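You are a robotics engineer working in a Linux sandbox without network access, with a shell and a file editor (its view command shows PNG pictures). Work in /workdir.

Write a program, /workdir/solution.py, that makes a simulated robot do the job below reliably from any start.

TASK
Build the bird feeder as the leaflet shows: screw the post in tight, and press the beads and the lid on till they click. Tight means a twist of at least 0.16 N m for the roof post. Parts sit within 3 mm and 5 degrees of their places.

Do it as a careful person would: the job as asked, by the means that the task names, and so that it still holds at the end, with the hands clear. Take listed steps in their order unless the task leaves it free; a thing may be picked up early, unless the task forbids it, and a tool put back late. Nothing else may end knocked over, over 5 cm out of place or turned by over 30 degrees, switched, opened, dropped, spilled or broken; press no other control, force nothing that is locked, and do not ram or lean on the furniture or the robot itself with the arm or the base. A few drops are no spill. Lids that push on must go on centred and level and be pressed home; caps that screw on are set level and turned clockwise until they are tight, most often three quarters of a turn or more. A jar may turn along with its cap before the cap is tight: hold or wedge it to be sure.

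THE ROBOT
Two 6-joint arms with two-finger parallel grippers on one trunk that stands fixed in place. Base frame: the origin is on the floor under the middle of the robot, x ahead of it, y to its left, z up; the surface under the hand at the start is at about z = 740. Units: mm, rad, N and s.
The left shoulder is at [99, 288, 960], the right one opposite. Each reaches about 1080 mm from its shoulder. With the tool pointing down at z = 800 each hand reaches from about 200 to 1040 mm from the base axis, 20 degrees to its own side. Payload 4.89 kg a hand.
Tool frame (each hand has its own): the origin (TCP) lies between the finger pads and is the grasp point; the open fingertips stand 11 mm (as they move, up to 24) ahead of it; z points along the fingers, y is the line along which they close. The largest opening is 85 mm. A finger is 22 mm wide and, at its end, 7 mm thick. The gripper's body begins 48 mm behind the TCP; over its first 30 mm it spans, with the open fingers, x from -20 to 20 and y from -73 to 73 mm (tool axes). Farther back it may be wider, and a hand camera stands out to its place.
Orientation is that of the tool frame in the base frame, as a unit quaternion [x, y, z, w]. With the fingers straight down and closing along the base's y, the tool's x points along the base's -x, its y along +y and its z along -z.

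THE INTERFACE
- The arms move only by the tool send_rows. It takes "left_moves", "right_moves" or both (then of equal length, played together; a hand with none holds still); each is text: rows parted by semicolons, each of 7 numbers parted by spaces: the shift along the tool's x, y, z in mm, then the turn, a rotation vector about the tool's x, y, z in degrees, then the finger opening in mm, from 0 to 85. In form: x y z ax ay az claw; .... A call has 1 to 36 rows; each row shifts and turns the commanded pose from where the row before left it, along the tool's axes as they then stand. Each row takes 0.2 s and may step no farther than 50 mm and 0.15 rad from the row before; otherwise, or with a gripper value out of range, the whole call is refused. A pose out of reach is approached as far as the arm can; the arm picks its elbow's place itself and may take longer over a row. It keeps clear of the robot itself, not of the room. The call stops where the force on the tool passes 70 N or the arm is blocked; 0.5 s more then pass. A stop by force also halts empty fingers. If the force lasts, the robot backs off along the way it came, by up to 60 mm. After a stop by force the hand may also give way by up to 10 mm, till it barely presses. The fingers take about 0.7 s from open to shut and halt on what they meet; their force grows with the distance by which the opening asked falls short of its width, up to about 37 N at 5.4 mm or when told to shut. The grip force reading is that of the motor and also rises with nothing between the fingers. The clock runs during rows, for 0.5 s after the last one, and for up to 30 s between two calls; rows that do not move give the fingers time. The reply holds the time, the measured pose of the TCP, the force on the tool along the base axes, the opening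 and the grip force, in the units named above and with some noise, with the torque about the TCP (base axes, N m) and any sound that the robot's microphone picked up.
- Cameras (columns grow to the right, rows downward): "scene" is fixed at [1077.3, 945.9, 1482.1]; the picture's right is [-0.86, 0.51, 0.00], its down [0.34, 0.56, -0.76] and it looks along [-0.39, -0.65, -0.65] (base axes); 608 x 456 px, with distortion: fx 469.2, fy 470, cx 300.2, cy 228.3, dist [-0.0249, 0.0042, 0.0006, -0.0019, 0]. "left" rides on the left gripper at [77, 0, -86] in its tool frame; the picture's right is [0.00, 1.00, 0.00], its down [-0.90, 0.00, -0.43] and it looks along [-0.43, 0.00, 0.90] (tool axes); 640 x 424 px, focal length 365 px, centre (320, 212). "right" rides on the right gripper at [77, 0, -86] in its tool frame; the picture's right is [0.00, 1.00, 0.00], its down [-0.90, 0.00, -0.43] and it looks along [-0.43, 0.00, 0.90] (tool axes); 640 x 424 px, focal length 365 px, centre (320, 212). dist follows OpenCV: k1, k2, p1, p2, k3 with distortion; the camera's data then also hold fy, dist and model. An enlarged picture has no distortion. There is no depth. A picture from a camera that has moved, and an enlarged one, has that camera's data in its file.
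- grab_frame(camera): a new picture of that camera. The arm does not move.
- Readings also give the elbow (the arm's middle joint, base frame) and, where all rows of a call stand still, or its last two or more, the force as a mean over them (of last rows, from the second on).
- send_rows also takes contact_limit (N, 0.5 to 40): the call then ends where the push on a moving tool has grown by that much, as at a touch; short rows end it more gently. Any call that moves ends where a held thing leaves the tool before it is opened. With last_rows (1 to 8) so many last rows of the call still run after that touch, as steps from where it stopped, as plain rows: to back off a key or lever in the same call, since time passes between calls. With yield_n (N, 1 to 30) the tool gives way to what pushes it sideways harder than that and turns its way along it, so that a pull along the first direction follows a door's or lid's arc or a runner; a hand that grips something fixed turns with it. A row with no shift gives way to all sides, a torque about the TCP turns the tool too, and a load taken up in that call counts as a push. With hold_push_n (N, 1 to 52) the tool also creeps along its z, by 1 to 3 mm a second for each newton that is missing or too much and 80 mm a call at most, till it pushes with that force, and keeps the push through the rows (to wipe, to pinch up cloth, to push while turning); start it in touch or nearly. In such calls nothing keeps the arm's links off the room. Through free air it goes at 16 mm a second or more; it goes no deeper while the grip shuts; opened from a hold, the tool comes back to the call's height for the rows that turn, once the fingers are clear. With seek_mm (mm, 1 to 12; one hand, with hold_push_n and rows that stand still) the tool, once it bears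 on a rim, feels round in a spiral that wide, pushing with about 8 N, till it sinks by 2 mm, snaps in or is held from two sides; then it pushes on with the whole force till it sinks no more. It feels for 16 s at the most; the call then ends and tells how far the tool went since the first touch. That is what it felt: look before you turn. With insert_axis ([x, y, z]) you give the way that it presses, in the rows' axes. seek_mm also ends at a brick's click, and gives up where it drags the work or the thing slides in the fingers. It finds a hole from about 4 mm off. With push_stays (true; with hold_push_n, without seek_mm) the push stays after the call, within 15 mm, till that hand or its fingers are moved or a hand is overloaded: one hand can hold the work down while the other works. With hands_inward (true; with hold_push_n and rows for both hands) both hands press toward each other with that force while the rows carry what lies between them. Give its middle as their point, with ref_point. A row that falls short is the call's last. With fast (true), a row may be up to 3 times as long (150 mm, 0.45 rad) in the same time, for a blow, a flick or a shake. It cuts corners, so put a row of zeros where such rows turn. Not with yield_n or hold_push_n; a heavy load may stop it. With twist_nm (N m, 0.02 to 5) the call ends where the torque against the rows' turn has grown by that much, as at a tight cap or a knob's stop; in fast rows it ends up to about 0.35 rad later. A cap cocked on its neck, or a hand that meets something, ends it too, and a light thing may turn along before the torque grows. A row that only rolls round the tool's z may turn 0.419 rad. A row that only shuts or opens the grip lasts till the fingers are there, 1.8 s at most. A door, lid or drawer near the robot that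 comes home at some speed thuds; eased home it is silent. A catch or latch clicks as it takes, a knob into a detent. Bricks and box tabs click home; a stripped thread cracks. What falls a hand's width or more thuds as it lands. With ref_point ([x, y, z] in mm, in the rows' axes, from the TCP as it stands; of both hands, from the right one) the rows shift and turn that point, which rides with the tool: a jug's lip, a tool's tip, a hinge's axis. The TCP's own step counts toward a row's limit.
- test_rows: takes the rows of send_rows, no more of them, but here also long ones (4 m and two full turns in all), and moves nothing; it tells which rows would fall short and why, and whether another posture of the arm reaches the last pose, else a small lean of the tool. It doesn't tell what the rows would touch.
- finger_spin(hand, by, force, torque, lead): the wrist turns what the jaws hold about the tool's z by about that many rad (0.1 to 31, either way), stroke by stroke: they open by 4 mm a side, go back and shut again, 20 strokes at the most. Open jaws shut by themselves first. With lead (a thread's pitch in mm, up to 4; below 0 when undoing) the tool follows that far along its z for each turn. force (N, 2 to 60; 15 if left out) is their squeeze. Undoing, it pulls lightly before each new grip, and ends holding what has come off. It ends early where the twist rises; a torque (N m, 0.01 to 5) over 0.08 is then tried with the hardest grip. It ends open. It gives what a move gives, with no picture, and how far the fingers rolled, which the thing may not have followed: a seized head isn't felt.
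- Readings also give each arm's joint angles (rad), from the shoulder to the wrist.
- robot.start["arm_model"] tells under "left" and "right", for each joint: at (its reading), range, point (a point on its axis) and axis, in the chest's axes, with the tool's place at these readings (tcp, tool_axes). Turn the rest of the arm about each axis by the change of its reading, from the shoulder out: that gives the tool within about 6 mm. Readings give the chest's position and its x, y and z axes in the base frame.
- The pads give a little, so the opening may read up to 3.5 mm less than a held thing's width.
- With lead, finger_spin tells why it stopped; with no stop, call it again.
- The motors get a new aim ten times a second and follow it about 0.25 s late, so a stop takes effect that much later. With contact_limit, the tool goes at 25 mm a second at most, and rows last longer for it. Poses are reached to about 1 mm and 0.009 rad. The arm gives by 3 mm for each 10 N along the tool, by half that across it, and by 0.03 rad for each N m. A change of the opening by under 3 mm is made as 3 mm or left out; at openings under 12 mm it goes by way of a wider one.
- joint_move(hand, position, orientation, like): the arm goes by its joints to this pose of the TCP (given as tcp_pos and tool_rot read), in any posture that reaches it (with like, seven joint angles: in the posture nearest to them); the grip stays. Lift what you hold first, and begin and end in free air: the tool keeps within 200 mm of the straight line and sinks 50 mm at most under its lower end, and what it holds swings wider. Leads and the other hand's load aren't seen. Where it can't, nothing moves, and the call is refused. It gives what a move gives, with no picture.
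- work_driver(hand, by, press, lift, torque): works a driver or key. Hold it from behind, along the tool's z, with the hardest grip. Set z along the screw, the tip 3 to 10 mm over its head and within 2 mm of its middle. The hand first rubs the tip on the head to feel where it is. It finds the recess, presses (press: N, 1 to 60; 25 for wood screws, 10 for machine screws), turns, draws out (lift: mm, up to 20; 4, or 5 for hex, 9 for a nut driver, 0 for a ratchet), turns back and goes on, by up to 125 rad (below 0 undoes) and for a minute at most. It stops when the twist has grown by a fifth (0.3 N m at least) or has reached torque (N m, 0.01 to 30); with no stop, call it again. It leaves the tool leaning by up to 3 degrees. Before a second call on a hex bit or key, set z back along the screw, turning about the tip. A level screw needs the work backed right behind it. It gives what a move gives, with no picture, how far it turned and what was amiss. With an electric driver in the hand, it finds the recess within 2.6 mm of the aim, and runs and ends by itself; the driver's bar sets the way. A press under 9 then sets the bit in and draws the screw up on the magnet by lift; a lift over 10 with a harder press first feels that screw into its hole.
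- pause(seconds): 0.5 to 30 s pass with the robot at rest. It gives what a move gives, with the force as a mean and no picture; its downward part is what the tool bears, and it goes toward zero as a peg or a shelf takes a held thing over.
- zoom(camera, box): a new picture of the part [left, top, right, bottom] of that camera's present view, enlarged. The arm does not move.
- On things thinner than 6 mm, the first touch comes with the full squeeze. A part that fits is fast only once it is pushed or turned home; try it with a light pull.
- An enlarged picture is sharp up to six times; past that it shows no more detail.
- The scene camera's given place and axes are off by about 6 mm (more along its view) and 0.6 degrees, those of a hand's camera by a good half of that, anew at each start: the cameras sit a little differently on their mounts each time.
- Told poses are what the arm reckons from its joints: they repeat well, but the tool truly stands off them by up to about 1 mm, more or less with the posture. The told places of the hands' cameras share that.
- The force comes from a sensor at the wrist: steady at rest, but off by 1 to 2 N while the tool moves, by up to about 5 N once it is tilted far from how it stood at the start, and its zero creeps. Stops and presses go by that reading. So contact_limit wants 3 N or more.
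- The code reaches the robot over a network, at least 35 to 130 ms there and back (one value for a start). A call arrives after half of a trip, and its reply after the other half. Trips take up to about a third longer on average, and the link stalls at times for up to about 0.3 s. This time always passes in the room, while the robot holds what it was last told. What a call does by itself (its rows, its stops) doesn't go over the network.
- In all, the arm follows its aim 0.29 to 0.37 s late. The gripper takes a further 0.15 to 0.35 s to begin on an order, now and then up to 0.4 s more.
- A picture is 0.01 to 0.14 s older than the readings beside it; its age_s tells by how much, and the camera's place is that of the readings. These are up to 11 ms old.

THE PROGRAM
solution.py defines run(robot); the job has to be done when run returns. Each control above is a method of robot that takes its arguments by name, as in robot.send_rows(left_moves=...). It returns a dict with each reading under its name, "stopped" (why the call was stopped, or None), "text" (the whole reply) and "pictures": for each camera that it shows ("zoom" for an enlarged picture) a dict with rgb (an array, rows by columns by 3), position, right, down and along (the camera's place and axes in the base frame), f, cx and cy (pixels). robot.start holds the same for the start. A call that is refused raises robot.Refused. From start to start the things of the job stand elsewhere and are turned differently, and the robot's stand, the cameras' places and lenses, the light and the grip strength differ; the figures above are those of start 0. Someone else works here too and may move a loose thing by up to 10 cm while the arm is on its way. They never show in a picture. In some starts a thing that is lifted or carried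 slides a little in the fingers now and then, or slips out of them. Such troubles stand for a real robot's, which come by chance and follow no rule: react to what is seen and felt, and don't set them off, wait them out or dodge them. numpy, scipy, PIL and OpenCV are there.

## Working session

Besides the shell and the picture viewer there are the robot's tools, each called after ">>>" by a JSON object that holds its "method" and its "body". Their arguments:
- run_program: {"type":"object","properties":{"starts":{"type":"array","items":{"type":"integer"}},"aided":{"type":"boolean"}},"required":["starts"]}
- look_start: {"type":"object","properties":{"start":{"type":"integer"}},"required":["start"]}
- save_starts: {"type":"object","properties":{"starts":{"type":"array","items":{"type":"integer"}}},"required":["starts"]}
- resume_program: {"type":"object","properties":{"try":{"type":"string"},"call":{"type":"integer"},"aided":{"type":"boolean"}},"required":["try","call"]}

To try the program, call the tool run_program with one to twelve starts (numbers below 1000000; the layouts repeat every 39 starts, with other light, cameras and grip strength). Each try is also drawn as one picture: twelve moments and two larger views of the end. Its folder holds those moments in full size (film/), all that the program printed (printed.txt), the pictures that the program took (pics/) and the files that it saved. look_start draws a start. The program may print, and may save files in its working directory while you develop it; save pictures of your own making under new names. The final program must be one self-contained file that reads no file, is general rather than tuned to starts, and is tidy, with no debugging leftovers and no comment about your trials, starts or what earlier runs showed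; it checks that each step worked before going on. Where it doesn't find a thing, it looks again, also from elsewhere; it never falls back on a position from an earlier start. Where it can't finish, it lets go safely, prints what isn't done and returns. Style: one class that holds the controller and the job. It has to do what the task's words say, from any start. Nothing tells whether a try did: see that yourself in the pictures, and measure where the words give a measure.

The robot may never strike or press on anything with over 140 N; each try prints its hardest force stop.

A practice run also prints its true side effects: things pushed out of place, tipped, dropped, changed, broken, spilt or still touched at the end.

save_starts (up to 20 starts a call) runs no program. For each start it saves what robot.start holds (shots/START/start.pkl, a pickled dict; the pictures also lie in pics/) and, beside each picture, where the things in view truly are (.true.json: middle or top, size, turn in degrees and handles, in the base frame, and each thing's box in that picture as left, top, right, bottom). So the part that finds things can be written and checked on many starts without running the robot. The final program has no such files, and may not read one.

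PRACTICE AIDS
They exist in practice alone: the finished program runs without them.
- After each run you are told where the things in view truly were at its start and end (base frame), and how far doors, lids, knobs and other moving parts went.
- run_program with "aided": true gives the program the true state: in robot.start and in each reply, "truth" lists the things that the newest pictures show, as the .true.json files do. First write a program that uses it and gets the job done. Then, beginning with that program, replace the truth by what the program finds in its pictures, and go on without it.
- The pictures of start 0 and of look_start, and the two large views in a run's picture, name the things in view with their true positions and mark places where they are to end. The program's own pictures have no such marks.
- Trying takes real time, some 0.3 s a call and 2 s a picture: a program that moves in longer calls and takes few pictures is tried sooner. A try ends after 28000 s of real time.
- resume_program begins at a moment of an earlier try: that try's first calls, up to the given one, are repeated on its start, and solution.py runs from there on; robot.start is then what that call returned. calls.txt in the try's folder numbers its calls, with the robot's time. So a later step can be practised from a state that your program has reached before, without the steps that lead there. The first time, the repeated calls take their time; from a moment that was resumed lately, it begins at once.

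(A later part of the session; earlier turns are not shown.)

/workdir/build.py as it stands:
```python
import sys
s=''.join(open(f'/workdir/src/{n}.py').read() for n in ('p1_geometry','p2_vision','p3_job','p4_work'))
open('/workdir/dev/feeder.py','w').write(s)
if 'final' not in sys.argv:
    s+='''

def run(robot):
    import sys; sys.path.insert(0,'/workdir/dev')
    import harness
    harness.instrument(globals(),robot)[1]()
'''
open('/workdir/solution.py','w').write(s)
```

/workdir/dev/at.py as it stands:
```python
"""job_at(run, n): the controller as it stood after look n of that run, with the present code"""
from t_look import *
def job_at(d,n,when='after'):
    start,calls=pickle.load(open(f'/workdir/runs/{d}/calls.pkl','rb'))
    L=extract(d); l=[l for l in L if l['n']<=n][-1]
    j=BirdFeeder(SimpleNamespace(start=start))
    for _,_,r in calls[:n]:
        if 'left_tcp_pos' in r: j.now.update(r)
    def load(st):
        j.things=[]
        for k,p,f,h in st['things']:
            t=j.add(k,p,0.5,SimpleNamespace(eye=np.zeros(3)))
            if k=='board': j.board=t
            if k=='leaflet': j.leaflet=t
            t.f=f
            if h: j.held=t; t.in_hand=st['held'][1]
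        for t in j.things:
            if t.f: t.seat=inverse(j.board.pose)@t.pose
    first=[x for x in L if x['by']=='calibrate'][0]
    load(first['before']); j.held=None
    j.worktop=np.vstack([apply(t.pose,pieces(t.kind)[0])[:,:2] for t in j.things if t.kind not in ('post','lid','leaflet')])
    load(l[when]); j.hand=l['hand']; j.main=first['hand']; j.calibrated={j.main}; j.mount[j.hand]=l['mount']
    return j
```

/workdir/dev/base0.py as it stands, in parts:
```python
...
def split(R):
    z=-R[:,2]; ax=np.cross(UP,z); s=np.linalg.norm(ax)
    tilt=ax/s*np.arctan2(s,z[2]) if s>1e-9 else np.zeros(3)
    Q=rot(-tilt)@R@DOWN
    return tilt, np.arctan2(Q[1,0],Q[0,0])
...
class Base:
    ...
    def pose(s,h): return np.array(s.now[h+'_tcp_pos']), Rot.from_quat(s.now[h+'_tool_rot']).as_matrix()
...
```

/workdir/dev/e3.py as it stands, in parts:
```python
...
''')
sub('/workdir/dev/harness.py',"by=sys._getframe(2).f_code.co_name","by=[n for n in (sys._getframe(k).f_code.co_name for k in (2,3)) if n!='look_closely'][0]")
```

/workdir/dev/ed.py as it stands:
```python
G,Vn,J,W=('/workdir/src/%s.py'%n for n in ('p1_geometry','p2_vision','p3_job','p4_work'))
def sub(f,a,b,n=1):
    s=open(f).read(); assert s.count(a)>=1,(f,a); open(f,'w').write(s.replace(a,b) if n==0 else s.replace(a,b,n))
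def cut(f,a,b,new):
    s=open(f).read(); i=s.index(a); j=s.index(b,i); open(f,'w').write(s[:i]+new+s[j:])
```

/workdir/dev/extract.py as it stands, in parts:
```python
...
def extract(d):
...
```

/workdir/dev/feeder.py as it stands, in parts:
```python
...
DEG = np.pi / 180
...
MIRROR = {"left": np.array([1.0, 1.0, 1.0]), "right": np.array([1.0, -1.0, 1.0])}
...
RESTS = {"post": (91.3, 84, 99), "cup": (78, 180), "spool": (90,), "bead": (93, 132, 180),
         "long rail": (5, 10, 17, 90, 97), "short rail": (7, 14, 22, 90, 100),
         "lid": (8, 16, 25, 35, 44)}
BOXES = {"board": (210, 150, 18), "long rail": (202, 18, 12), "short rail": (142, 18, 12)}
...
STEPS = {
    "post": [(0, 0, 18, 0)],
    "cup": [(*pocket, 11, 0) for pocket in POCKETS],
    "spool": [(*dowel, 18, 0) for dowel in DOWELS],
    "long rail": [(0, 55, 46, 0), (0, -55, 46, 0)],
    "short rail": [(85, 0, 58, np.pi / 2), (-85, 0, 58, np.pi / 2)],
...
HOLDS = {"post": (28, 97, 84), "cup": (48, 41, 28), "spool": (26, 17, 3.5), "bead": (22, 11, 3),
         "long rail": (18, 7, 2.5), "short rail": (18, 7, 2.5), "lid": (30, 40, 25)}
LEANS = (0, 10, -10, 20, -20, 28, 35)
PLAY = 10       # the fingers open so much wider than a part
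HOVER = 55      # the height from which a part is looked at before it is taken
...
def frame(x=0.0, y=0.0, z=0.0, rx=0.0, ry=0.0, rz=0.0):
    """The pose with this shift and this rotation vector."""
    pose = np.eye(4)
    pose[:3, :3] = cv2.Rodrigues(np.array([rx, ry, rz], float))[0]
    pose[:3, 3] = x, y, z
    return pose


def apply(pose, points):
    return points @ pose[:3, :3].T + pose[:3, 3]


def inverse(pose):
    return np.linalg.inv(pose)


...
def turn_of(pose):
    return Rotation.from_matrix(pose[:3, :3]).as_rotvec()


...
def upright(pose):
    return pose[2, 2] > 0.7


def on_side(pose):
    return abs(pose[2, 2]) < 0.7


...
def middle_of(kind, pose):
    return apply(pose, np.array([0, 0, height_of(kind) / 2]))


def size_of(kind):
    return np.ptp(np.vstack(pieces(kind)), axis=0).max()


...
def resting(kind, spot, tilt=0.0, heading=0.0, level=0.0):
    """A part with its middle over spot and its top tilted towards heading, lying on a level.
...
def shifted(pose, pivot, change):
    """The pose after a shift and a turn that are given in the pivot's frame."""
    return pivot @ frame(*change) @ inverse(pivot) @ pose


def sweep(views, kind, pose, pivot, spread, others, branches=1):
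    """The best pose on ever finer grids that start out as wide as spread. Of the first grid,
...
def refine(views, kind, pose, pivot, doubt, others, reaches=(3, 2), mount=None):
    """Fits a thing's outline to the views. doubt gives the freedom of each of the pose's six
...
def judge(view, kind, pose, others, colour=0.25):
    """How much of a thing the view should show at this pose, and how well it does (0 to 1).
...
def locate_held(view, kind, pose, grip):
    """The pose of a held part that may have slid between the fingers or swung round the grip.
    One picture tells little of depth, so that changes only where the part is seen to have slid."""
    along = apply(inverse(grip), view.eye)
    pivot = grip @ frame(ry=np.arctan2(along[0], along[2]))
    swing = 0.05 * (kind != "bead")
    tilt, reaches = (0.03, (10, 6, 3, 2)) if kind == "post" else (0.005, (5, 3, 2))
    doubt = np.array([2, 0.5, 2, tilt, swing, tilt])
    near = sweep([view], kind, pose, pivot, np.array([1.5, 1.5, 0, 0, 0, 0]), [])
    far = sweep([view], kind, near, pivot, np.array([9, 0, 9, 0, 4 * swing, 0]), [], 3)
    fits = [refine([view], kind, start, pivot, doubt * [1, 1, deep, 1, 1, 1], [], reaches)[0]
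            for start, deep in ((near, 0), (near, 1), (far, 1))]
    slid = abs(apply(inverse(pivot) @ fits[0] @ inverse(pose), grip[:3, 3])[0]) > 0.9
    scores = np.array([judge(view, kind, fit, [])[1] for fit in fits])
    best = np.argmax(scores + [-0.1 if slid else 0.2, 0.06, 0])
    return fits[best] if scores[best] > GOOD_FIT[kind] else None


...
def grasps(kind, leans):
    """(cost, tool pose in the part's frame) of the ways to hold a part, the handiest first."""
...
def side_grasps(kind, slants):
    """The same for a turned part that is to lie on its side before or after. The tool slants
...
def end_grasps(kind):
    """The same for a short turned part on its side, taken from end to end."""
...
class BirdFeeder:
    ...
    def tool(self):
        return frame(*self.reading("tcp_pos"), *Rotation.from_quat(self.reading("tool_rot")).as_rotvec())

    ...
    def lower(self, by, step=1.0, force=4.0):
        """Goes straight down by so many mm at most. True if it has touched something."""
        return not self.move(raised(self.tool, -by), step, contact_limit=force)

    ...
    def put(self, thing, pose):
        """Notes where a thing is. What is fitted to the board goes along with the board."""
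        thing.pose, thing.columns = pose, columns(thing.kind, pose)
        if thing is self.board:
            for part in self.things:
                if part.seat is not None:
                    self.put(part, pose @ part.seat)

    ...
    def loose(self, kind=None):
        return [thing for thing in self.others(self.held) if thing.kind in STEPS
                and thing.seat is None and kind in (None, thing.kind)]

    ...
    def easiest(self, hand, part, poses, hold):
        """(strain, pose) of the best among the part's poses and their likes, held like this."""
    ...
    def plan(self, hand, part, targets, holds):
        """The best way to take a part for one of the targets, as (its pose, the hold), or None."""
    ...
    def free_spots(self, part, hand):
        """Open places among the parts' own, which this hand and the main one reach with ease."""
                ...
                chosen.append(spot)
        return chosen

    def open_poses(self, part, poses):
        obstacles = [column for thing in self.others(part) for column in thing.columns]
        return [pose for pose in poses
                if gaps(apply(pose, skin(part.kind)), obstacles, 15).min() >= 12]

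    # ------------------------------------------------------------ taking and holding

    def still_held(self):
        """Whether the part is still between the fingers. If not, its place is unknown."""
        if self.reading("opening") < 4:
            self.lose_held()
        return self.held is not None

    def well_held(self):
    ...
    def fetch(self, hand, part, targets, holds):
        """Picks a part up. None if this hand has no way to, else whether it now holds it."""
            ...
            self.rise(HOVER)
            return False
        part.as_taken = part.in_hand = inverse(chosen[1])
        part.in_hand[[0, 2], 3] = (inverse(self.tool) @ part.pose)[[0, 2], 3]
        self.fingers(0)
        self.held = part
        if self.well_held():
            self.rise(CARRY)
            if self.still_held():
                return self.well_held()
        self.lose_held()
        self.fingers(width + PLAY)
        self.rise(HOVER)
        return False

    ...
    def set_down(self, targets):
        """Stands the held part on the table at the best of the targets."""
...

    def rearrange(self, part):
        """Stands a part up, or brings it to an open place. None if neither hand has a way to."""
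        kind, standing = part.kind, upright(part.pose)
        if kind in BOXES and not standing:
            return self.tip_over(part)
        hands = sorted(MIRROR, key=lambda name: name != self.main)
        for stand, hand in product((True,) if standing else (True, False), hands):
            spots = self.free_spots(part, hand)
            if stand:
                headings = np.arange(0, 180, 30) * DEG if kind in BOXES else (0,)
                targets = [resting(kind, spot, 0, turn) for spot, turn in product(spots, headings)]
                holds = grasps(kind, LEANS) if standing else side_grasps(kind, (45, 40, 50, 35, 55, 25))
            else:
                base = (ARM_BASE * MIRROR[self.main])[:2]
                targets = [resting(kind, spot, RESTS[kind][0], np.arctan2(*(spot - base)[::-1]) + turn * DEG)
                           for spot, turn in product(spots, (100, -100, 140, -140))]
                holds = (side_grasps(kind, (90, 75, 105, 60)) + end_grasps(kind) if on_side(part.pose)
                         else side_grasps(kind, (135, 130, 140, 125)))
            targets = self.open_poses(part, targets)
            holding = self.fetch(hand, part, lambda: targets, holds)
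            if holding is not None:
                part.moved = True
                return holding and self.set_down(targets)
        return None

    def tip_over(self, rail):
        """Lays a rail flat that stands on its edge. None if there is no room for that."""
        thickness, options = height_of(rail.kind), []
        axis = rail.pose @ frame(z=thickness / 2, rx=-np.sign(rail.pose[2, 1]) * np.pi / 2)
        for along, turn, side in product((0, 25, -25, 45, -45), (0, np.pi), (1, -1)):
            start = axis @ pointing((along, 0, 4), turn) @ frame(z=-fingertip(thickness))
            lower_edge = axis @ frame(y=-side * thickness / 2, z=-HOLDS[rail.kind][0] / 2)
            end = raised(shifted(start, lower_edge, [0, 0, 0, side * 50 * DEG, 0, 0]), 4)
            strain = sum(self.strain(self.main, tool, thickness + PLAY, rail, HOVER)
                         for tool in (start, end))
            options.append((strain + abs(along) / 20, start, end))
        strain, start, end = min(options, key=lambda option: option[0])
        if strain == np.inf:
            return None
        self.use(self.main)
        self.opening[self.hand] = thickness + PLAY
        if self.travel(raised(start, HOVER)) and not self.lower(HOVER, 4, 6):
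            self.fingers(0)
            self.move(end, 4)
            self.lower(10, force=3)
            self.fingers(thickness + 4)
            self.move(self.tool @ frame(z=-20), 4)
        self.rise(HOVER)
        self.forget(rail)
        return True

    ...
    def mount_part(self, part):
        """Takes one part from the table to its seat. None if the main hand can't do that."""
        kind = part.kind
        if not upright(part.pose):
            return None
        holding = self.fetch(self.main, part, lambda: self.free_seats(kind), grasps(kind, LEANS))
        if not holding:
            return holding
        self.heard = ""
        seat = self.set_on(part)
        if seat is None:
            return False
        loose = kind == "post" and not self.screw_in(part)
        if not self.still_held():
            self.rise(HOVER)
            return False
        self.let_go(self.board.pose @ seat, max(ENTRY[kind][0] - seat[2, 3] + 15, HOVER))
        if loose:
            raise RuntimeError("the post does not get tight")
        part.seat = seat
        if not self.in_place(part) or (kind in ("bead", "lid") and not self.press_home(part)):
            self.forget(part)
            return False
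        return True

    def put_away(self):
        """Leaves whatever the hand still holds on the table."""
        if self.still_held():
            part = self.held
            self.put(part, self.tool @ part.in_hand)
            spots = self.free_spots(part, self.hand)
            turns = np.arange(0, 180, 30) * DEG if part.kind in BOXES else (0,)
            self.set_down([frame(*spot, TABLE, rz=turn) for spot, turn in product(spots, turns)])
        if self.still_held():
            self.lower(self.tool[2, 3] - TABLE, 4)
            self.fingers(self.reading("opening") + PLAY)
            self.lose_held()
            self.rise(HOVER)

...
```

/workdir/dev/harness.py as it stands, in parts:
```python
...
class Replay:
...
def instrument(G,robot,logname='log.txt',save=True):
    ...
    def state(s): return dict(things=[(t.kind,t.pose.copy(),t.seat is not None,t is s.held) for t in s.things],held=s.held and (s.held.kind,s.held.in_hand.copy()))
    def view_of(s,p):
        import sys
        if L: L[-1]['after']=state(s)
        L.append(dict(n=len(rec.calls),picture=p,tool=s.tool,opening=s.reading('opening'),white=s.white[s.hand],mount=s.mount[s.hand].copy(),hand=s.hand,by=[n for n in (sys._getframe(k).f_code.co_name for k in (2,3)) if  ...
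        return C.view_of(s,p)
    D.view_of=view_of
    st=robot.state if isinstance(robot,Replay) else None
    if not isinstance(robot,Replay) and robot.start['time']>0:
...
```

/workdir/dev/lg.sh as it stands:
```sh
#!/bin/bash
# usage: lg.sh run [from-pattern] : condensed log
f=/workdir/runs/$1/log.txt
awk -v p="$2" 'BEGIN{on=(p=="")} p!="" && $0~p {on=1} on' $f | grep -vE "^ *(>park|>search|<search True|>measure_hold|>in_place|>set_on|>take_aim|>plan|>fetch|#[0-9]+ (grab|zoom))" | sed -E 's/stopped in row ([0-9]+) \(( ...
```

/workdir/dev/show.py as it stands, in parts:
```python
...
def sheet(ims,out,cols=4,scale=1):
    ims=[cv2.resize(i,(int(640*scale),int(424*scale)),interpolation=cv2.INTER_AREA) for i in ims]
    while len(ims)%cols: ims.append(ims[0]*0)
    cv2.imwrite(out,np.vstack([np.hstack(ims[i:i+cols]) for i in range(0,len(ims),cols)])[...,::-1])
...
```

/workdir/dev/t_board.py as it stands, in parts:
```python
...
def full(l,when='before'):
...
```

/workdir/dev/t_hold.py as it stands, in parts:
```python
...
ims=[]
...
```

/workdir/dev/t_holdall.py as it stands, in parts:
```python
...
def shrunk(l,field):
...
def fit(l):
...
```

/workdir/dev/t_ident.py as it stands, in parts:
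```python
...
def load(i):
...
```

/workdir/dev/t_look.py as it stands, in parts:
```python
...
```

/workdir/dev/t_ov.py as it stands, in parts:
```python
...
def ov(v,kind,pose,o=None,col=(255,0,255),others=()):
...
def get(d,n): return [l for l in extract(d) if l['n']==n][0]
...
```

View /workdir/runs/032_start14/film.png

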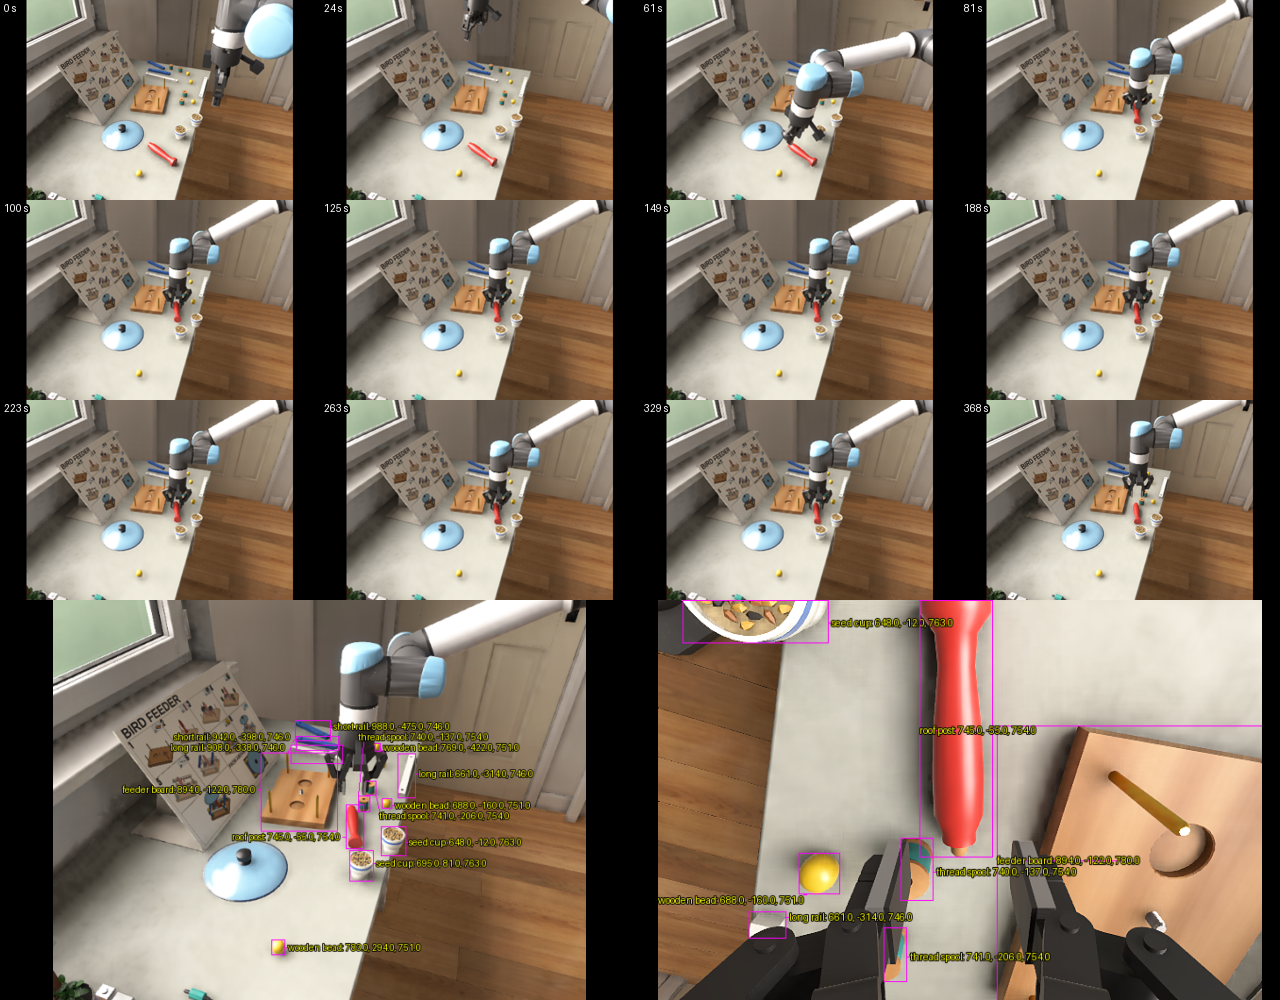

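```bash
cd /workdir/dev; cat > e4.py <<'EOF'
from ed import *
cut(W,'''    def rearrange(self, part):''','''    def tip_over(''','''    def lying_poses(self, part, spots):
        """Ways to lay a part down at the spots from which the main hand can then stand it up."""
        kind = part.kind
        standing = [resting(kind, spot) for spot in spots]
        holds = [hold for _, hold in side_grasps(kind, SLANTS)
                 if self.easiest(self.main, part, standing, hold)[0] < np.inf]
        poses = self.open_poses(part, [resting(kind, spot, RESTS[kind][0], heading * DEG)
                                       for spot, heading in product(spots, range(0, 360, 30))])
        strains = [min((self.easiest(self.main, part, [pose], hold)[0] for hold in holds[:4]),
                       default=np.inf) for pose in poses]
        return [poses[i] for i in np.argsort(strains)[:20] if strains[i] < np.inf]

    def rearrange(self, part):
        """Stands a part up, or brings it to an open place. None if neither hand has a way to."""
        kind, standing = part.kind, upright(part.pose)
        if kind in BOXES and not standing:
            return self.tip_over(part)
        hands = sorted(MIRROR, key=lambda name: name != self.main)
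        for stand, hand in product((True,) if standing else (True, False), hands):
            spots = self.free_spots(part, hand)
            if stand:
                targets = self.standing_poses(part, spots)
                holds = grasps(kind, LEANS) if standing else side_grasps(kind, SLANTS)
            elif on_side(part.pose):
                targets = self.lying_poses(part, spots)
                holds = side_grasps(kind, (90, 75, 105, 60)) + end_grasps(kind)
            else:
                targets = self.lying_poses(part, spots)
                holds = side_grasps(kind, (135, 130, 140, 125))
            holding = self.fetch(hand, part, lambda: targets, holds)
            if holding is not None:
                part.moved = True
                return holding and self.set_down(targets)
        return None

''')
# the two pose lists belong with the planning
s=open(W).read(); i=s.index('    def lying_poses('); j=s.index('    def rearrange(')
ly=s[i:j]; s=s[:i]+s[j:]
st='''    def standing_poses(self, part, spots):
        headings = range(0, 180, 30) if part.kind in BOXES else (0,)
        return self.open_poses(part, [resting(part.kind, spot, 0, heading * DEG)
                                      for spot, heading in product(spots, headings)])

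'''
ly=ly.replace('''        kind = part.kind
        standing = [resting(kind, spot) for spot in spots]
''','''        kind, standing = part.kind, self.standing_poses(part, spots)
''')
k=s.index('    # ------------------------------------------------------------ taking and holding')
s=s[:k]+st+ly+s[k:]
open(W,'w').write(s)
cut(W,'''            spots = self.free_spots(part, self.hand)
            turns =''','''        if self.still_held():
            self.lower(self.tool''','''            self.set_down(self.standing_poses(part, self.free_spots(part, self.hand)))
''')
sub(G,'''LEANS = (0, 10, -10, 20, -20, 28, 35)
''','''# In degrees: the tool's leans on a standing part, and its slants on one that is to be stood up.
LEANS = (0, 10, -10, 20, -20, 28, 35)
SLANTS = (45, 40, 50, 35, 55, 25)
''')
EOF
python3 e4.py; cd ..; python3 build.py; cd dev; cat > t_ly.py <<'EOF'
from at import *
import time
for n in (18,31):
    j=job_at('032_start14',n); p=j.loose('post')[0]; print(j.main,p.pose[:3,3])
    for hand in MIRROR:
        t=time.time(); spots=j.free_spots(p,hand); T=j.lying_poses(p,spots); 
        print(hand,len(T),'%.1fs'%(time.time()-t),[(middle_of('post',x)[:2].round().tolist(),round(np.degrees(np.arctan2(x[1,2],x[0,2])))) for x in T])
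        pl=j.plan(hand,p,T,side_grasps('post',(90,75,105,60)))
        if pl:
            s,q=j.easiest(hand,p,T,pl[1]); print(' ->',s,middle_of('post',q).round(),q[:3,2].round(2))
            old=p.pose; j.put(p,q); print(' then',j.plan(j.main,p,j.standing_poses(p,j.free_spots(p,j.main)),side_grasps('post',SLANTS)) is not None); j.put(p,old)
EOF
python3 t_ly.py; W=170 ./lg.sh 032_start6 '#18[0-9] ' | head -48;  W=170 ./lg.sh 032_start12 '#13[3-9] ' | head -50
```

```text
    <measure_hold True spool d[0.1, 0.27, 0.21] rot[0.1, -0.5, 0.0]
   <take_aim True board<719.0 182.3 740.0 y45.0 t0.0>
   #182 l t552 n5  p[697.4, 83.0, 849.4] F[-0.3, -0.4, -0.5] T0.01 o26.0 
   #183 l t560 n36 {'contact_limit': 4} p[697.7, 83.7, 784.6] F[0.1, -0.1, 0.2] T0.01 o26.0 STOP33 touch
  <set_on <-85.0 -55.0 18.0 y-105.0 t0.0> #183
  #184 l t561 n1  p[697.7, 83.7, 784.6] F[-0.2, 0.2, -0.5] T0.0 o36.0 
  #185 l t563 n5  p[697.6, 83.5, 861.4] F[-0.1, -0.1, -0.8] T0.0 o36.0 
  <in_place True board<719.3 182.6 740.0 y44.9 t0.0>
 <mount_part True #186
 >mount_part spool<464.3 -4.8 740.0 y0.0 t0.0>
   <plan [<464.3 -4.8 740.0 y-30.0 t0.0>,<-0.0 0.0 27.3 y0.0 t180.0>] #186
   #187 l t568 n12  p[463.7, -3.8, 821.2] F[-0.3, -0.4, -0.4] T0.02 o36.0 
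   #189 l t573 n11 {'contact_limit': 6} p[463.8, -4.7, 768.1] F[0.1, -0.3, -0.5] T0.01 o36.0 
   #190 l t574 n1  p[463.8, -4.7, 768.2] F[0.0, -0.5, -0.7] T0.01 o24.0 
   #191 l t576 n3  p[463.9, -4.9, 808.1] F[-0.2, 0.0, -1.1] T0.0 o24.0 
  <fetch True #191
    #192 l t584 n36  p[694.0, 327.7, 808.4] F[-0.2, 0.1, -0.7] T0.0 o24.0 
    #193 l t590 n23  p[739.2, 282.7, 860.0] F[-0.2, -0.4, -0.4] T0.01 o24.0 
    <measure_hold False spool d[0.0, 0.0, 0.0] rot[0.0, 0.0, 0.0]
    #196 l t594 n13  p[740.6, 282.2, 860.0] F[-0.1, 0.3, -0.9] T0.01 o24.0 
    <measure_hold False spool d[0.0, 0.0, 0.0] rot[0.0, 0.0, 0.0]
    #199 l t598 n13  p[740.1, 280.9, 860.6] F[-0.2, 0.1, -0.9] T0.01 o24.0 
    <measure_hold False spool d[0.0, 0.0, 0.0] rot[0.0, 0.0, 0.0]
    #202 l t603 n13  p[740.4, 282.2, 860.6] F[0.1, 0.2, -0.8] T0.0 o24.0 
    <measure_hold True spool d[1.49, 1.24, -10.91] rot[-0.0, -7.5, -0.0]
   <take_aim True board<719.0 182.4 740.0 y45.0 t0.0>
   #205 l t606 n5  p[740.1, 278.1, 843.7] F[-1.4, 0.5, 7.7] T0.01 o24.0 
   #206 l t607 n36 {'contact_limit': 4} p[740.3, 278.1, 842.9] F[-0.1, 0.4, -1.0] T0.01 o24.0 STOP2 touch
   #207 l t609 n36 {'contact_limit': 10} p[740.4, 278.0, 842.3] F[0.3, 0.3, 0.6] T0.01 o24.0 STOP5 touch
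   #208 l t616 n2 {'hold_push_n': 10, 'seek_mm': 4, 'insert_axis': [-0.13599968011835625, 0.0062057038895608554, 0.990689444905385]} p[739.0, 282.0, 832.9] F[0.3, 0.6, 0.
   #209 l t617 n2  p[739.2, 281.8, 844.8] F[-0.2, 0.6, -0.7] T-0.01 o24.0 
    #210 l t620 n13  p[739.9, 278.0, 848.5] F[-0.6, 0.2, -0.5] T0.0 o24.0 
    <measure_hold True spool d[-3.22, -0.67, 6.5] rot[0.0, 14.1, -0.0]
   <take_aim True board<718.9 183.9 740.0 y45.5 t0.0>
   #213 l t623 n5  p[737.2, 287.3, 846.8] F[0.2, -0.2, -0.8] T0.01 o24.0 
   #214 l t625 n4  p[738.1, 287.8, 845.8] F[-0.5, -0.1, -0.7] T0.02 o24.0 
   #215 l t626 n4  p[737.2, 287.2, 847.1] F[0.2, -0.5, -0.9] T0.02 o24.0 
   #216 l t628 n4  p[738.0, 287.9, 845.7] F[-0.2, -0.4, -0.5] T0.01 o24.0 
   #217 l t635 n36 {'contact_limit': 4} p[738.3, 287.4, 783.2] F[-0.1, -0.6, 0.2] T0.01 o24.0 STOP31 touch
  <set_on <85.0 55.0 18.0 y-120.0 t0.0> #217
  #218 l t636 n1  p[738.3, 287.4, 783.2] F[0.4, -0.8, -0.5] T0.0 o36.4 
  #219 l t638 n5  p[738.1, 286.4, 859.5] F[-0.4, -0.4, -1.0] T0.01 o36.4 
  <in_place True board<718.8 184.1 740.0 y45.4 t0.0>
 <mount_part True #220
 >mount_part spool<412.0 -46.7 740.0 y0.0 t0.0>
   <plan [<412.0 -46.7 740.0 y-45.0 t0.0>,<-0.0 0.0 27.3 y0.0 t180.0>] #220
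   #221 l t645 n21  p[412.7, -47.4, 822.8] F[-0.7, 0.2, -0.5] T0.02 o36.4 
   #223 l t649 n12 {'contact_limit': 6} p[412.5, -46.9, 767.6] F[-0.2, 0.0, -0.3] T0.0 o36.4 
   #133 l t392 n5  p[646.3, 111.8, 812.4] F[2.1, -0.9, -0.4] T0.09 o47.5 
   #134 l t396 n20 {'contact_limit': 4} p[646.6, 112.1, 802.0] F[2.7, -1.6, 0.9] T0.1 o47.5 STOP16 touch
  <set_on <-46.5 0.0 11.0 y-30.0 t0.0> #134
  #135 l t397 n1  p[646.6, 112.0, 802.0] F[2.4, -1.3, 0.2] T0.08 o58.5 
  #136 l t399 n4  p[646.9, 113.0, 857.2] F[2.5, -1.1, -0.4] T0.06 o58.5 
  <in_place True board<683.4 145.2 740.0 y44.6 t0.0>
 <mount_part True #137
<do_step None #137
>do_step spool
 >mount_part spool<587.5 266.8 740.0 y0.0 t0.0>
   <plan [<587.5 266.8 740.0 y0.0 t0.0>,<-0.0 0.0 27.3 y0.0 t180.0>] #137
   #138 l t405 n15  p[587.3, 266.3, 821.5] F[-0.3, 0.1, 0.8] T0.0 o36.5 
   >forget spool<587.5 266.8 740.0 y0.0 t0.0>
   >add spool <526.0 257.7 740.0 y0.0 t0.0> 0.45 view
   >forget spool<587.5 266.8 740.0 y0.0 t0.0>
  <fetch False #139
 <mount_part False #139
 >put_away
 <put_away None #139
 >mount_part spool<516.9 99.1 740.0 y0.0 t0.0>
   <plan [<516.9 99.1 740.0 y30.0 t0.0>,<-0.0 0.0 27.3 y0.0 t180.0>] #139
   #140 l t411 n15  p[517.2, 98.3, 822.5] F[-0.3, 0.1, 0.5] T0.0 o36.5 
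   #142 l t416 n12 {'contact_limit': 6} p[517.5, 100.5, 767.5] F[-0.2, 0.4, 1.1] T0.01 o36.5 
   #143 l t417 n1  p[517.5, 100.5, 767.5] F[0.0, 0.3, 0.9] T0.01 o25.2 
   #144 l t419 n3  p[516.8, 100.7, 807.2] F[-0.2, 0.0, -0.2] T-0.02 o25.2 
  <fetch True #144
    #145 l t425 n27  p[584.7, 124.8, 859.9] F[0.1, 0.2, 0.5] T-0.01 o25.2 
    <measure_hold True spool d[-0.34, -0.64, -0.22] rot[0.0, -0.2, -0.0]
   <take_aim True board<683.0 145.3 740.0 y44.5 t0.0>
   #148 l t428 n5  p[585.0, 124.5, 850.3] F[0.1, 0.4, 0.8] T-0.02 o25.2 
   #149 l t430 n5  p[584.5, 125.6, 850.0] F[0.1, -0.2, 0.7] T0.0 o25.2 
   #150 l t431 n5  p[585.3, 125.5, 850.2] F[-0.3, -0.2, 0.6] T-0.01 o25.2 
   #151 l t433 n5  p[584.2, 125.6, 850.8] F[-0.2, 0.1, 0.5] T0.0 o25.2 
   #152 l t440 n36 {'contact_limit': 4} p[584.5, 124.9, 785.4] F[0.2, -0.4, 1.0] T-0.01 o25.2 STOP31 touch
  <set_on <-85.0 55.0 18.0 y-60.0 t0.0> #152
  #153 l t441 n1  p[584.5, 124.9, 785.4] F[0.4, -0.1, 0.9] T-0.01 o36.0 
  #154 l t443 n5  p[584.7, 125.5, 862.0] F[0.2, 0.0, 0.4] T-0.03 o36.0 
  <in_place True board<683.2 145.4 740.0 y44.6 t0.0>
 <mount_part True #155
 >mount_part spool<526.0 257.7 740.0 y0.0 t0.0>
   <plan [<526.0 257.7 740.0 y0.0 t0.0>,<-0.0 0.0 27.3 y0.0 t180.0>] #155
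   #156 l t448 n9  p[525.4, 257.5, 822.3] F[-0.1, 0.2, 1.0] T0.01 o36.0 
   >forget spool<526.0 257.7 740.0 y0.0 t0.0>
   >add spool <501.5 254.1 740.0 y0.0 t0.0> 0.49 view
   >forget spool<526.0 257.7 740.0 y0.0 t0.0>
  <fetch False #157
 <mount_part False #157
 >put_away
 <put_away None #157
 >mount_part spool<501.5 254.1 740.0 y0.0 t0.0>Traceback (most recent call last):
  File "/workdir/dev/t_ly.py", line 4, in <module>
    j=job_at('032_start14',n); p=j.loose('post')[0]; print(j.main,p.pose[:3,3])
  File "/workdir/dev/at.py", line 19, in job_at
    first=[x for x in L if x['by']=='calibrate'][0]
          ~~~~~~~~~~~~~~~~~~~~~~~~~~~~~~~~~~~~~~^^^
IndexError: list index out of range
```

```bash
cd /workdir/dev; cat t_look.py | head -40; python3 - <<'EOF'
import pickle,collections
L=pickle.load(open('/workdir/runs/032_start6/states.pkl','rb')); print(collections.Counter(l['by'] for l in L))
EOF
```

```text
from t_ov import *
def things(l,when="before"):
    T=[SimpleNamespace(kind=k,pose=p,fit=f,held=h,seat=None) for k,p,f,h in l[when]["things"]]
    B=[t for t in T if t.kind=="board"]
    for t in T:
        if t.fit: t.seat=inverse(B[0].pose)@t.pose
    return T
if __name__=='__main__':
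    ims=[]
    for a in sys.argv[1:]:
        d,n=a.split(':'); l=get(d,int(n)); v=V(l); T=things(l); o=None
        if l['before']['held']:
            for t in T:
                if t.held: t.pose=l['tool']@l['before']['held'][1]
        for t in T:
            oth=[x for x in T if x is not t]
            o=ov(v,t.kind,t.pose,o,(0,255,0) if t.kind=='board' else (255,0,255),oth)
            sh,sc=judge(v,t.kind,t.pose,oth) if t.kind!='leaflet' else (0,0)
            if t.kind=='board': print(a,t.kind,'%.2f %.2f'%(sh,sc))
        ims.append(o)
    sheet(ims,'/workdir/tmp/a.png',2 if len(ims)<5 else 3,1.2 if len(ims)<5 else .9)
Counter({'look': 84, 'measure_hold': 14, 'examine': 9, 'get_bearings': 2})
```

```bash
cd /workdir/dev; python3 - <<'EOF'
from ed import *
sub('/workdir/dev/harness.py',"by=[n for n in (sys._getframe(k).f_code.co_name for k in (2,3)) if n!='look_closely'][0]","by=by")
sub('/workdir/dev/harness.py',"        if L: L[-1]['after']=state(s)\n","        if L: L[-1]['after']=state(s)\n        fr=sys._getframe(1)\n        while fr.f_code.co_name in('look','look_closely'): fr=fr.f_back\n        by=fr.f_code.co_name\n")
sub('/workdir/dev/at.py',"first=[x for x in L if x['by']=='calibrate'][0]","first=([x for x in L if x['by']=='calibrate'] or [[x for x,y in zip(L,L[1:]) if y['mount'].any()][0]])[0]")
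EOF
python3 t_ly.py; python3 t_hold.py 032_start6:194 032_start6:197 032_start6:203 032_start6:211 032_start6:180
```

```text
right [680.18121683 219.97741334 756.44662856]
left 14 0.9s [([745.0, 162.0], 150), ([765.0, 102.0], -90), ([785.0, 42.0], -120), ([785.0, 202.0], -120), ([745.0, 162.0], -60), ([665.0, -98.0], -150), ([665.0, -98.0], -120), ([745.0, 162.0], 180), ([665.0, -98.0], 180), ([665.0, -98.0], 30), ([725.0, -58.0], -150), ([765.0, 102.0], -60), ([725.0, -58.0], -120), ([785.0, 42.0], -90)]
 -> 0.29899489016272623 [765. 102. 755.] [ 0.5  -0.87 -0.02]
 then True
right 12 1.0s [([745.0, 162.0], 150), ([765.0, 102.0], -90), ([785.0, 42.0], -120), ([745.0, 162.0], -60), ([665.0, -98.0], -150), ([665.0, -98.0], -120), ([745.0, 162.0], 180), ([665.0, -98.0], 180), ([665.0, -98.0], 30), ([785.0, -258.0], -90), ([765.0, 102.0], -60), ([785.0, 42.0], -90)]
 -> 0.9053527015723091 [785.  42. 755.] [-0.   -1.   -0.02]
 then True
right [723.94471305   7.04615611 756.44662856]
left 14 0.7s [([665.0, -98.0], -120), ([665.0, -98.0], -150), ([665.0, -98.0], 180), ([785.0, 42.0], -120), ([765.0, 202.0], 180), ([765.0, 142.0], -60), ([765.0, 202.0], -120), ([765.0, 202.0], 150), ([665.0, -98.0], 30), ([765.0, 202.0], -90), ([725.0, -58.0], -150), ([745.0, 82.0], -90), ([725.0, -58.0], -120), ([785.0, 42.0], -90)]
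 -> 0.390300068766178 [665. -98. 755.] [-0.5  -0.87 -0.02]
 then True
right 12 0.9s [([665.0, -98.0], -120), ([665.0, -98.0], -150), ([665.0, -98.0], 180), ([785.0, 42.0], -120), ([765.0, 202.0], 180), ([765.0, 142.0], -60), ([765.0, 202.0], -120), ([765.0, 202.0], 150), ([665.0, -98.0], 30), ([765.0, 202.0], -90), ([785.0, -258.0], -90), ([785.0, 42.0], -90)]
 -> 0.5161444161447974 [665. -98. 755.] [-0.5  -0.87 -0.02]
 then True
032_start6:194 spool before 0.49 0.11 fit 0.52 0.32 edges only 0.32 [-3.7 -0.7 -2.5] [ 1.167e+00 -1.979e+00  8.160e-01 -4.000e-03 -1.000e-03  3.000e-03
  1.000e-03]
032_start6:197 spool before 0.49 0.12 fit 0.49 0.20 edges only 0.20 [-0.4 -0.7 -0.5] [ 1.167e+00 -1.979e+00  8.160e-01 -4.000e-03 -1.000e-03  3.000e-03
  1.000e-03]
032_start6:203 spool before 0.49 0.11 fit 0.55 0.37 edges only 0.37 [  1.5   1.2 -10.9] [ 1.167e+00 -1.979e+00  8.160e-01 -4.000e-03 -1.000e-03  3.000e-03
  1.000e-03]
032_start6:211 spool before 0.55 0.10 fit 0.48 0.67 edges only 0.67 [-3.2 -0.6  6.4] [ 1.167e+00 -1.979e+00  8.160e-01 -4.000e-03 -1.000e-03  3.000e-03
  1.000e-03]
032_start6:180 spool before 0.57 0.62 fit 0.59 0.77 edges only 0.77 [0.1 0.3 0.2] [ 1.167e+00 -1.979e+00  8.160e-01 -4.000e-03 -1.000e-03  3.000e-03
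  1.000e-03]
```

View /workdir/tmp/a.png

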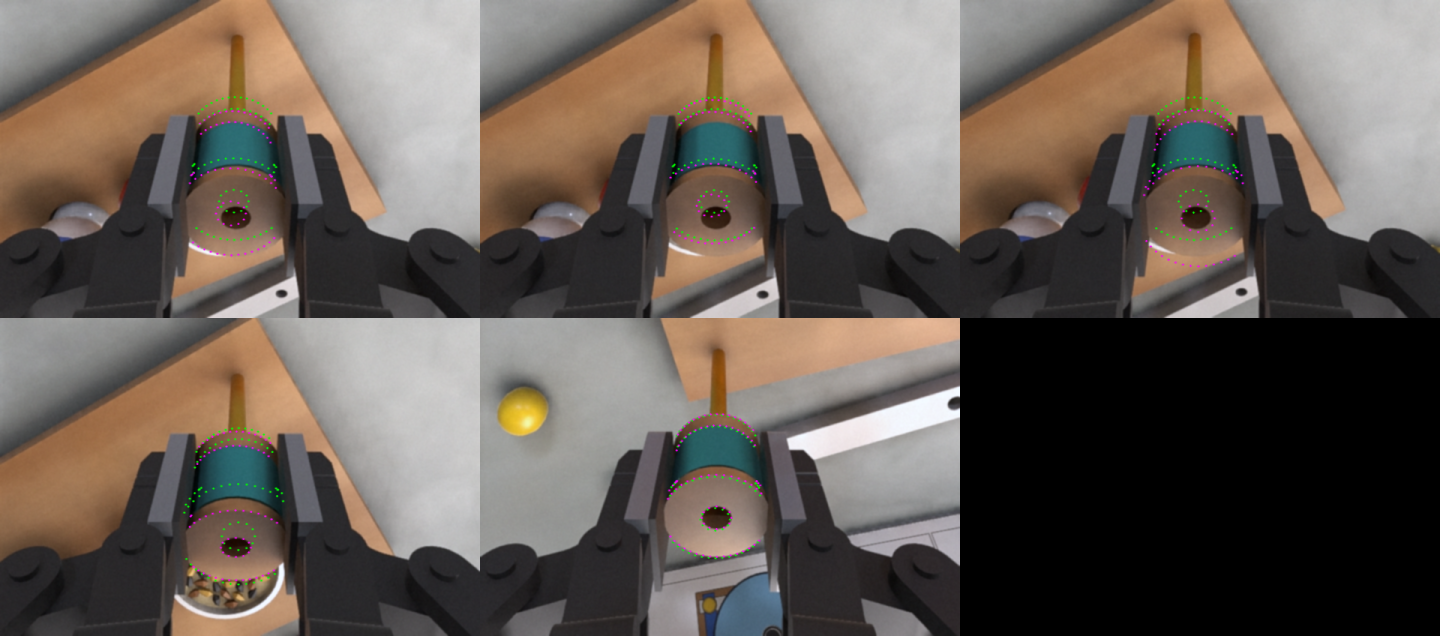

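```bash
cd /workdir/dev; cat > t_bf.py <<'EOF'
from t_look import *
ims=[]
for a in sys.argv[1:]:
    d,n=a.split(':'); l=get(d,int(n)); v=V(l); kind,ih=l['before']['held']; tool=l['tool']
    grip=tool@frame(z=apply(ih,np.array([0,0,HOLDS[kind][1]]))[2]); R=[]
    for x,z,sw in product(range(-8,9,4),range(-8,9,4),np.arange(-.5,.51,.1)):
        p=shifted(tool@ih,grip,[x,0,z,0,sw,0])
        p=refine([v],kind,p,grip,[2,.5,2,.005,.05,.005],[],(8,5,3,2))[0]
        R.append((judge(v,kind,p,[])[1],p))
    R.sort(key=lambda r:-r[0])
    for s,p in R[:3]:
        c=inverse(grip)@p@inverse(tool@ih)@grip; print(a,'%.2f'%s,c[:3,3].round(1),np.degrees(turn_of(c)).round(1))
    ims.append(ov(v,kind,R[0][1]))
sheet(ims,'/workdir/tmp/a.png',3,.75)
EOF
python3 t_bf.py 032_start6:194 032_start6:197 032_start6:203
```

```text
032_start6:194 0.63 [-2.7  0.5 -2.7] [ 0.   0.5 -0. ]
032_start6:194 0.63 [-2.6  0.5 -2.8] [-0.   0.2 -0. ]
032_start6:194 0.62 [-2.5  0.5 -3. ] [-0. -0. -0.]
032_start6:197 0.58 [-2.5  0.4 -2.8] [-0.   0.2 -0. ]
032_start6:197 0.58 [-2.5  0.4 -2.8] [-0.   0.1 -0. ]
032_start6:197 0.43 [-0.5  0.4 -4.4] [ 0. -5. -0.]
032_start6:203 0.58 [-2.3  0.5 -3.1] [ 0. -0. -0.]
032_start6:203 0.58 [-2.5  0.5 -2.9] [-0.   0.2 -0. ]
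032_start6:203 0.42 [ 0.4  0.5 -7.1] [ 0.  -1.5 -0. ]
```

View /workdir/tmp/a.png

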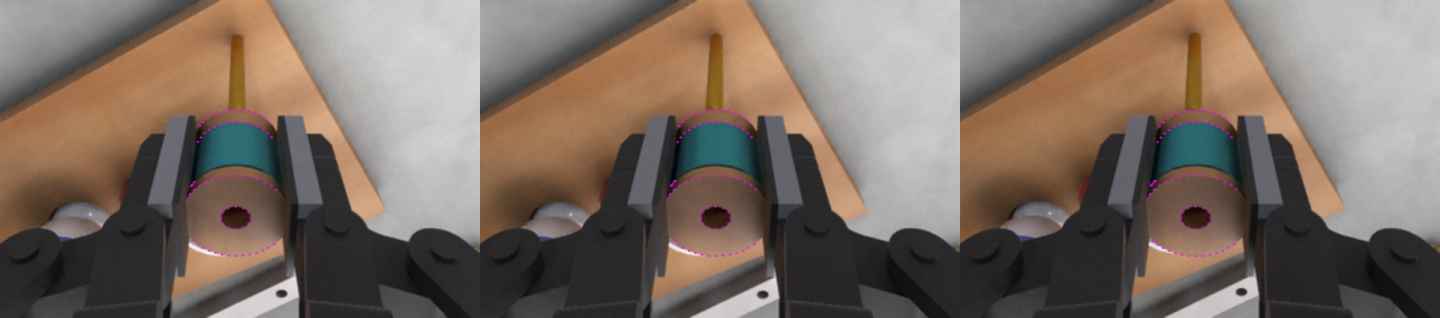

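```bash
cd /workdir/dev; cat > t_hp.py <<'EOF'
"""recovery of the in-hand pose from shifted priors. usage: t_hp.py collect | run"""
from t_holdall import *
import time
def coll(d):
    R=[]; rng=np.random.default_rng(len(d)+int(d.split('start')[1])); last=None
    for l in extract(d):
        if l['by']=='measure_hold':
            kind,ih=l['before']['held']
            if kind in('bead','spool','cup') and d<'032': l=shrunk(l,70+2.2*size_of(kind))
            if kind==last and rng.random()<.6: continue
            last=kind
            v,p=fit(l)
            if judge(v,kind,p,[])[1]>.55 and np.linalg.norm((p-l['tool']@ih)[:3,3])<3:
                R.append((d,l['n'],kind,{k:l[k] for k in('picture','tool','opening','white','mount','hand')},ih,p))
    extract.cache_clear()
    return R
def test(i):
    d,n,kind,l,ih,p=CASES[i]; rng=np.random.default_rng(i); v=V(l); tool=l['tool']; out=[]
    for k in range(2):
        grip=tool@frame(z=apply(ih,np.array([0,0,HOLDS[kind][1]]))[2])
        a=rng.uniform(0,2*np.pi); r=rng.uniform(2,7); sw=rng.uniform(-.15,.15)*k*(kind!='bead')
        prior=shifted(tool@ih,grip,[r*np.cos(a),0,r*np.sin(a),0,sw,0]); t=time.process_time()
        q=locate_held(v,kind,prior,tool@frame(z=apply(inverse(tool)@prior,np.array([0,0,HOLDS[kind][1]]))[2]))
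        t=time.process_time()-t
        foot=lambda P:apply(P,np.array([[x,0,0.] for x in ((85,-85) if kind=='long rail' else (55,-55) if kind=='short rail' else (0,))]))
        e=np.full(2,99.) if q is None else np.array([np.linalg.norm((foot(q)-foot(p))[:,:2],axis=1).max(),abs(foot(q)-foot(p))[:,2].max()])
        out.append((d,n,kind,k,e,t,r*np.cos(a),r*np.sin(a),sw))
    return out
if __name__=='__main__':
    from multiprocessing import Pool
    if sys.argv[1]=='collect':
        ds=sorted(os.path.basename(d) for a in sys.argv[2:] for d in glob.glob(f'/workdir/runs/{a}*'))
        pickle.dump(sum(Pool(2).map(coll,ds,1),[]),open('/workdir/tmp/hp.pkl','wb'))
    else:
        CASES=pickle.load(open('/workdir/tmp/hp.pkl','rb'))
        R=sum(Pool(2).map(test,range(len(CASES)),4),[])
        for kind in STEPS:
          for k in (0,1):
            r=[x for x in R if x[2]==kind and x[3]==k]; e=np.array([x[4] for x in r])
            print('%-10s swing%d n%d none %d xy>1.5: %d xy>3: %d z>2: %d z>4: %d median %s t%.2f'%(kind,k,len(r),(e[:,0]==99).sum(),((e[:,0]>1.5)&(e[:,0]<99)).sum(),((e[:,0]>3)&(e[:,0]<99)).sum(),((e[:,1]>2)&(e[:,0]<99)).sum(),((e[:,1]>4)&(e[:,0]<99)).sum(),np.median(e,0).round(2),np.mean([x[5] for x in r])))
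EOF
python3 t_hp.py collect 031 032; ls -la ../tmp/hp.pkl; time python3 t_hp.py run
```

```text
-rw-r--r-- 1 agent agent 153251292 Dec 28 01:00 ../tmp/hp.pkl
post       swing0 n11 none 0 xy>1.5: 0 xy>3: 0 z>2: 1 z>4: 0 median [0.19 0.41] t0.23
post       swing1 n11 none 0 xy>1.5: 2 xy>3: 2 z>2: 3 z>4: 1 median [0.28 1.45] t0.19
cup        swing0 n24 none 0 xy>1.5: 5 xy>3: 3 z>2: 4 z>4: 0 median [0.71 0.38] t0.24
cup        swing1 n24 none 0 xy>1.5: 3 xy>3: 2 z>2: 2 z>4: 1 median [0.71 0.36] t0.21
spool      swing0 n47 none 3 xy>1.5: 2 xy>3: 1 z>2: 3 z>4: 1 median [0.3  0.46] t0.20
spool      swing1 n47 none 1 xy>1.5: 5 xy>3: 5 z>2: 6 z>4: 5 median [0.34 0.52] t0.18
long rail  swing0 n18 none 0 xy>1.5: 7 xy>3: 2 z>2: 10 z>4: 1 median [1.03 2.11] t0.18
long rail  swing1 n18 none 0 xy>1.5: 10 xy>3: 3 z>2: 13 z>4: 5 median [1.81 3.27] t0.15
short rail swing0 n15 none 0 xy>1.5: 6 xy>3: 0 z>2: 9 z>4: 1 median [1.3  2.29] t0.23
short rail swing1 n15 none 0 xy>1.5: 5 xy>3: 2 z>2: 10 z>4: 3 median [1.44 2.53] t0.18
bead       swing0 n63 none 9 xy>1.5: 25 xy>3: 11 z>2: 19 z>4: 10 median [1.69 1.46] t0.09
bead       swing1 n63 none 9 xy>1.5: 23 xy>3: 12 z>2: 20 z>4: 11 median [1.54 1.35] t0.07
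lid        swing0 n10 none 0 xy>1.5: 5 xy>3: 1 z>2: 1 z>4: 0 median [1.53 1.29] t0.25
lid        swing1 n10 none 0 xy>1.5: 6 xy>3: 1 z>2: 4 z>4: 0 median [1.87 1.13] t0.20
real	0m32.604s
user	1m0.279s
sys	0m1.800s
```

```bash
cd /workdir/dev; cat > e5.py <<'EOF'
from ed import *
cut(Vn,'''    near = sweep([view], kind, pose, pivot, np.array([1.5, 1.5''','''    return fits[best] if''','''    starts = [sweep([view], kind, pose, pivot, np.array([slide, 1.5, deep, 0, turn, 0]), [], tries)
              for slide, deep, turn, tries in ((1.5, 0, 0, 1), (9, 0, 0, 2), (9, 9, 4 * swing, 3))]
    fits = [refine([view], kind, start, pivot, doubt * [1, 1, deep, 1, 1, 1], [], reaches)[0]
            for start, deep in zip(starts[:1] + starts, (0, 1, 1, 1))]
    slid = abs(apply(inverse(pivot) @ fits[0] @ inverse(pose), grip[:3, 3])[0]) > 0.9
    scores = np.array([judge(view, kind, fit, [])[1] for fit in fits])
    best = np.argmax(scores + [-0.1 if slid else 0.2, 0.06, 0.03, 0])
''')
EOF
python3 e5.py; cd ..; python3 build.py; cd dev;  python3 t_hp.py run
```

```text
post       swing0 n11 none 0 xy>1.5: 1 xy>3: 0 z>2: 2 z>4: 0 median [0.24 0.93] t0.38
post       swing1 n11 none 0 xy>1.5: 3 xy>3: 2 z>2: 2 z>4: 1 median [0.25 1.18] t0.31
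cup        swing0 n24 none 0 xy>1.5: 1 xy>3: 0 z>2: 1 z>4: 0 median [0.57 0.33] t0.42
cup        swing1 n24 none 0 xy>1.5: 1 xy>3: 0 z>2: 0 z>4: 0 median [0.64 0.35] t0.33
spool      swing0 n47 none 0 xy>1.5: 1 xy>3: 0 z>2: 2 z>4: 0 median [0.29 0.43] t0.37
spool      swing1 n47 none 0 xy>1.5: 0 xy>3: 0 z>2: 1 z>4: 0 median [0.26 0.39] t0.29
long rail  swing0 n18 none 0 xy>1.5: 8 xy>3: 3 z>2: 8 z>4: 3 median [1.23 1.86] t0.28
long rail  swing1 n18 none 0 xy>1.5: 7 xy>3: 1 z>2: 11 z>4: 3 median [0.79 2.67] t0.21
short rail swing0 n15 none 0 xy>1.5: 3 xy>3: 1 z>2: 6 z>4: 0 median [0.96 1.68] t0.37
short rail swing1 n15 none 0 xy>1.5: 6 xy>3: 0 z>2: 11 z>4: 2 median [1.41 2.33] t0.29
bead       swing0 n63 none 0 xy>1.5: 11 xy>3: 2 z>2: 3 z>4: 1 median [0.42 0.5 ] t0.19
bead       swing1 n63 none 0 xy>1.5: 7 xy>3: 0 z>2: 3 z>4: 0 median [0.46 0.54] t0.16
lid        swing0 n10 none 0 xy>1.5: 5 xy>3: 1 z>2: 1 z>4: 0 median [1.04 1.02] t0.38
lid        swing1 n10 none 0 xy>1.5: 8 xy>3: 3 z>2: 5 z>4: 0 median [2.63 2.13] t0.31
```

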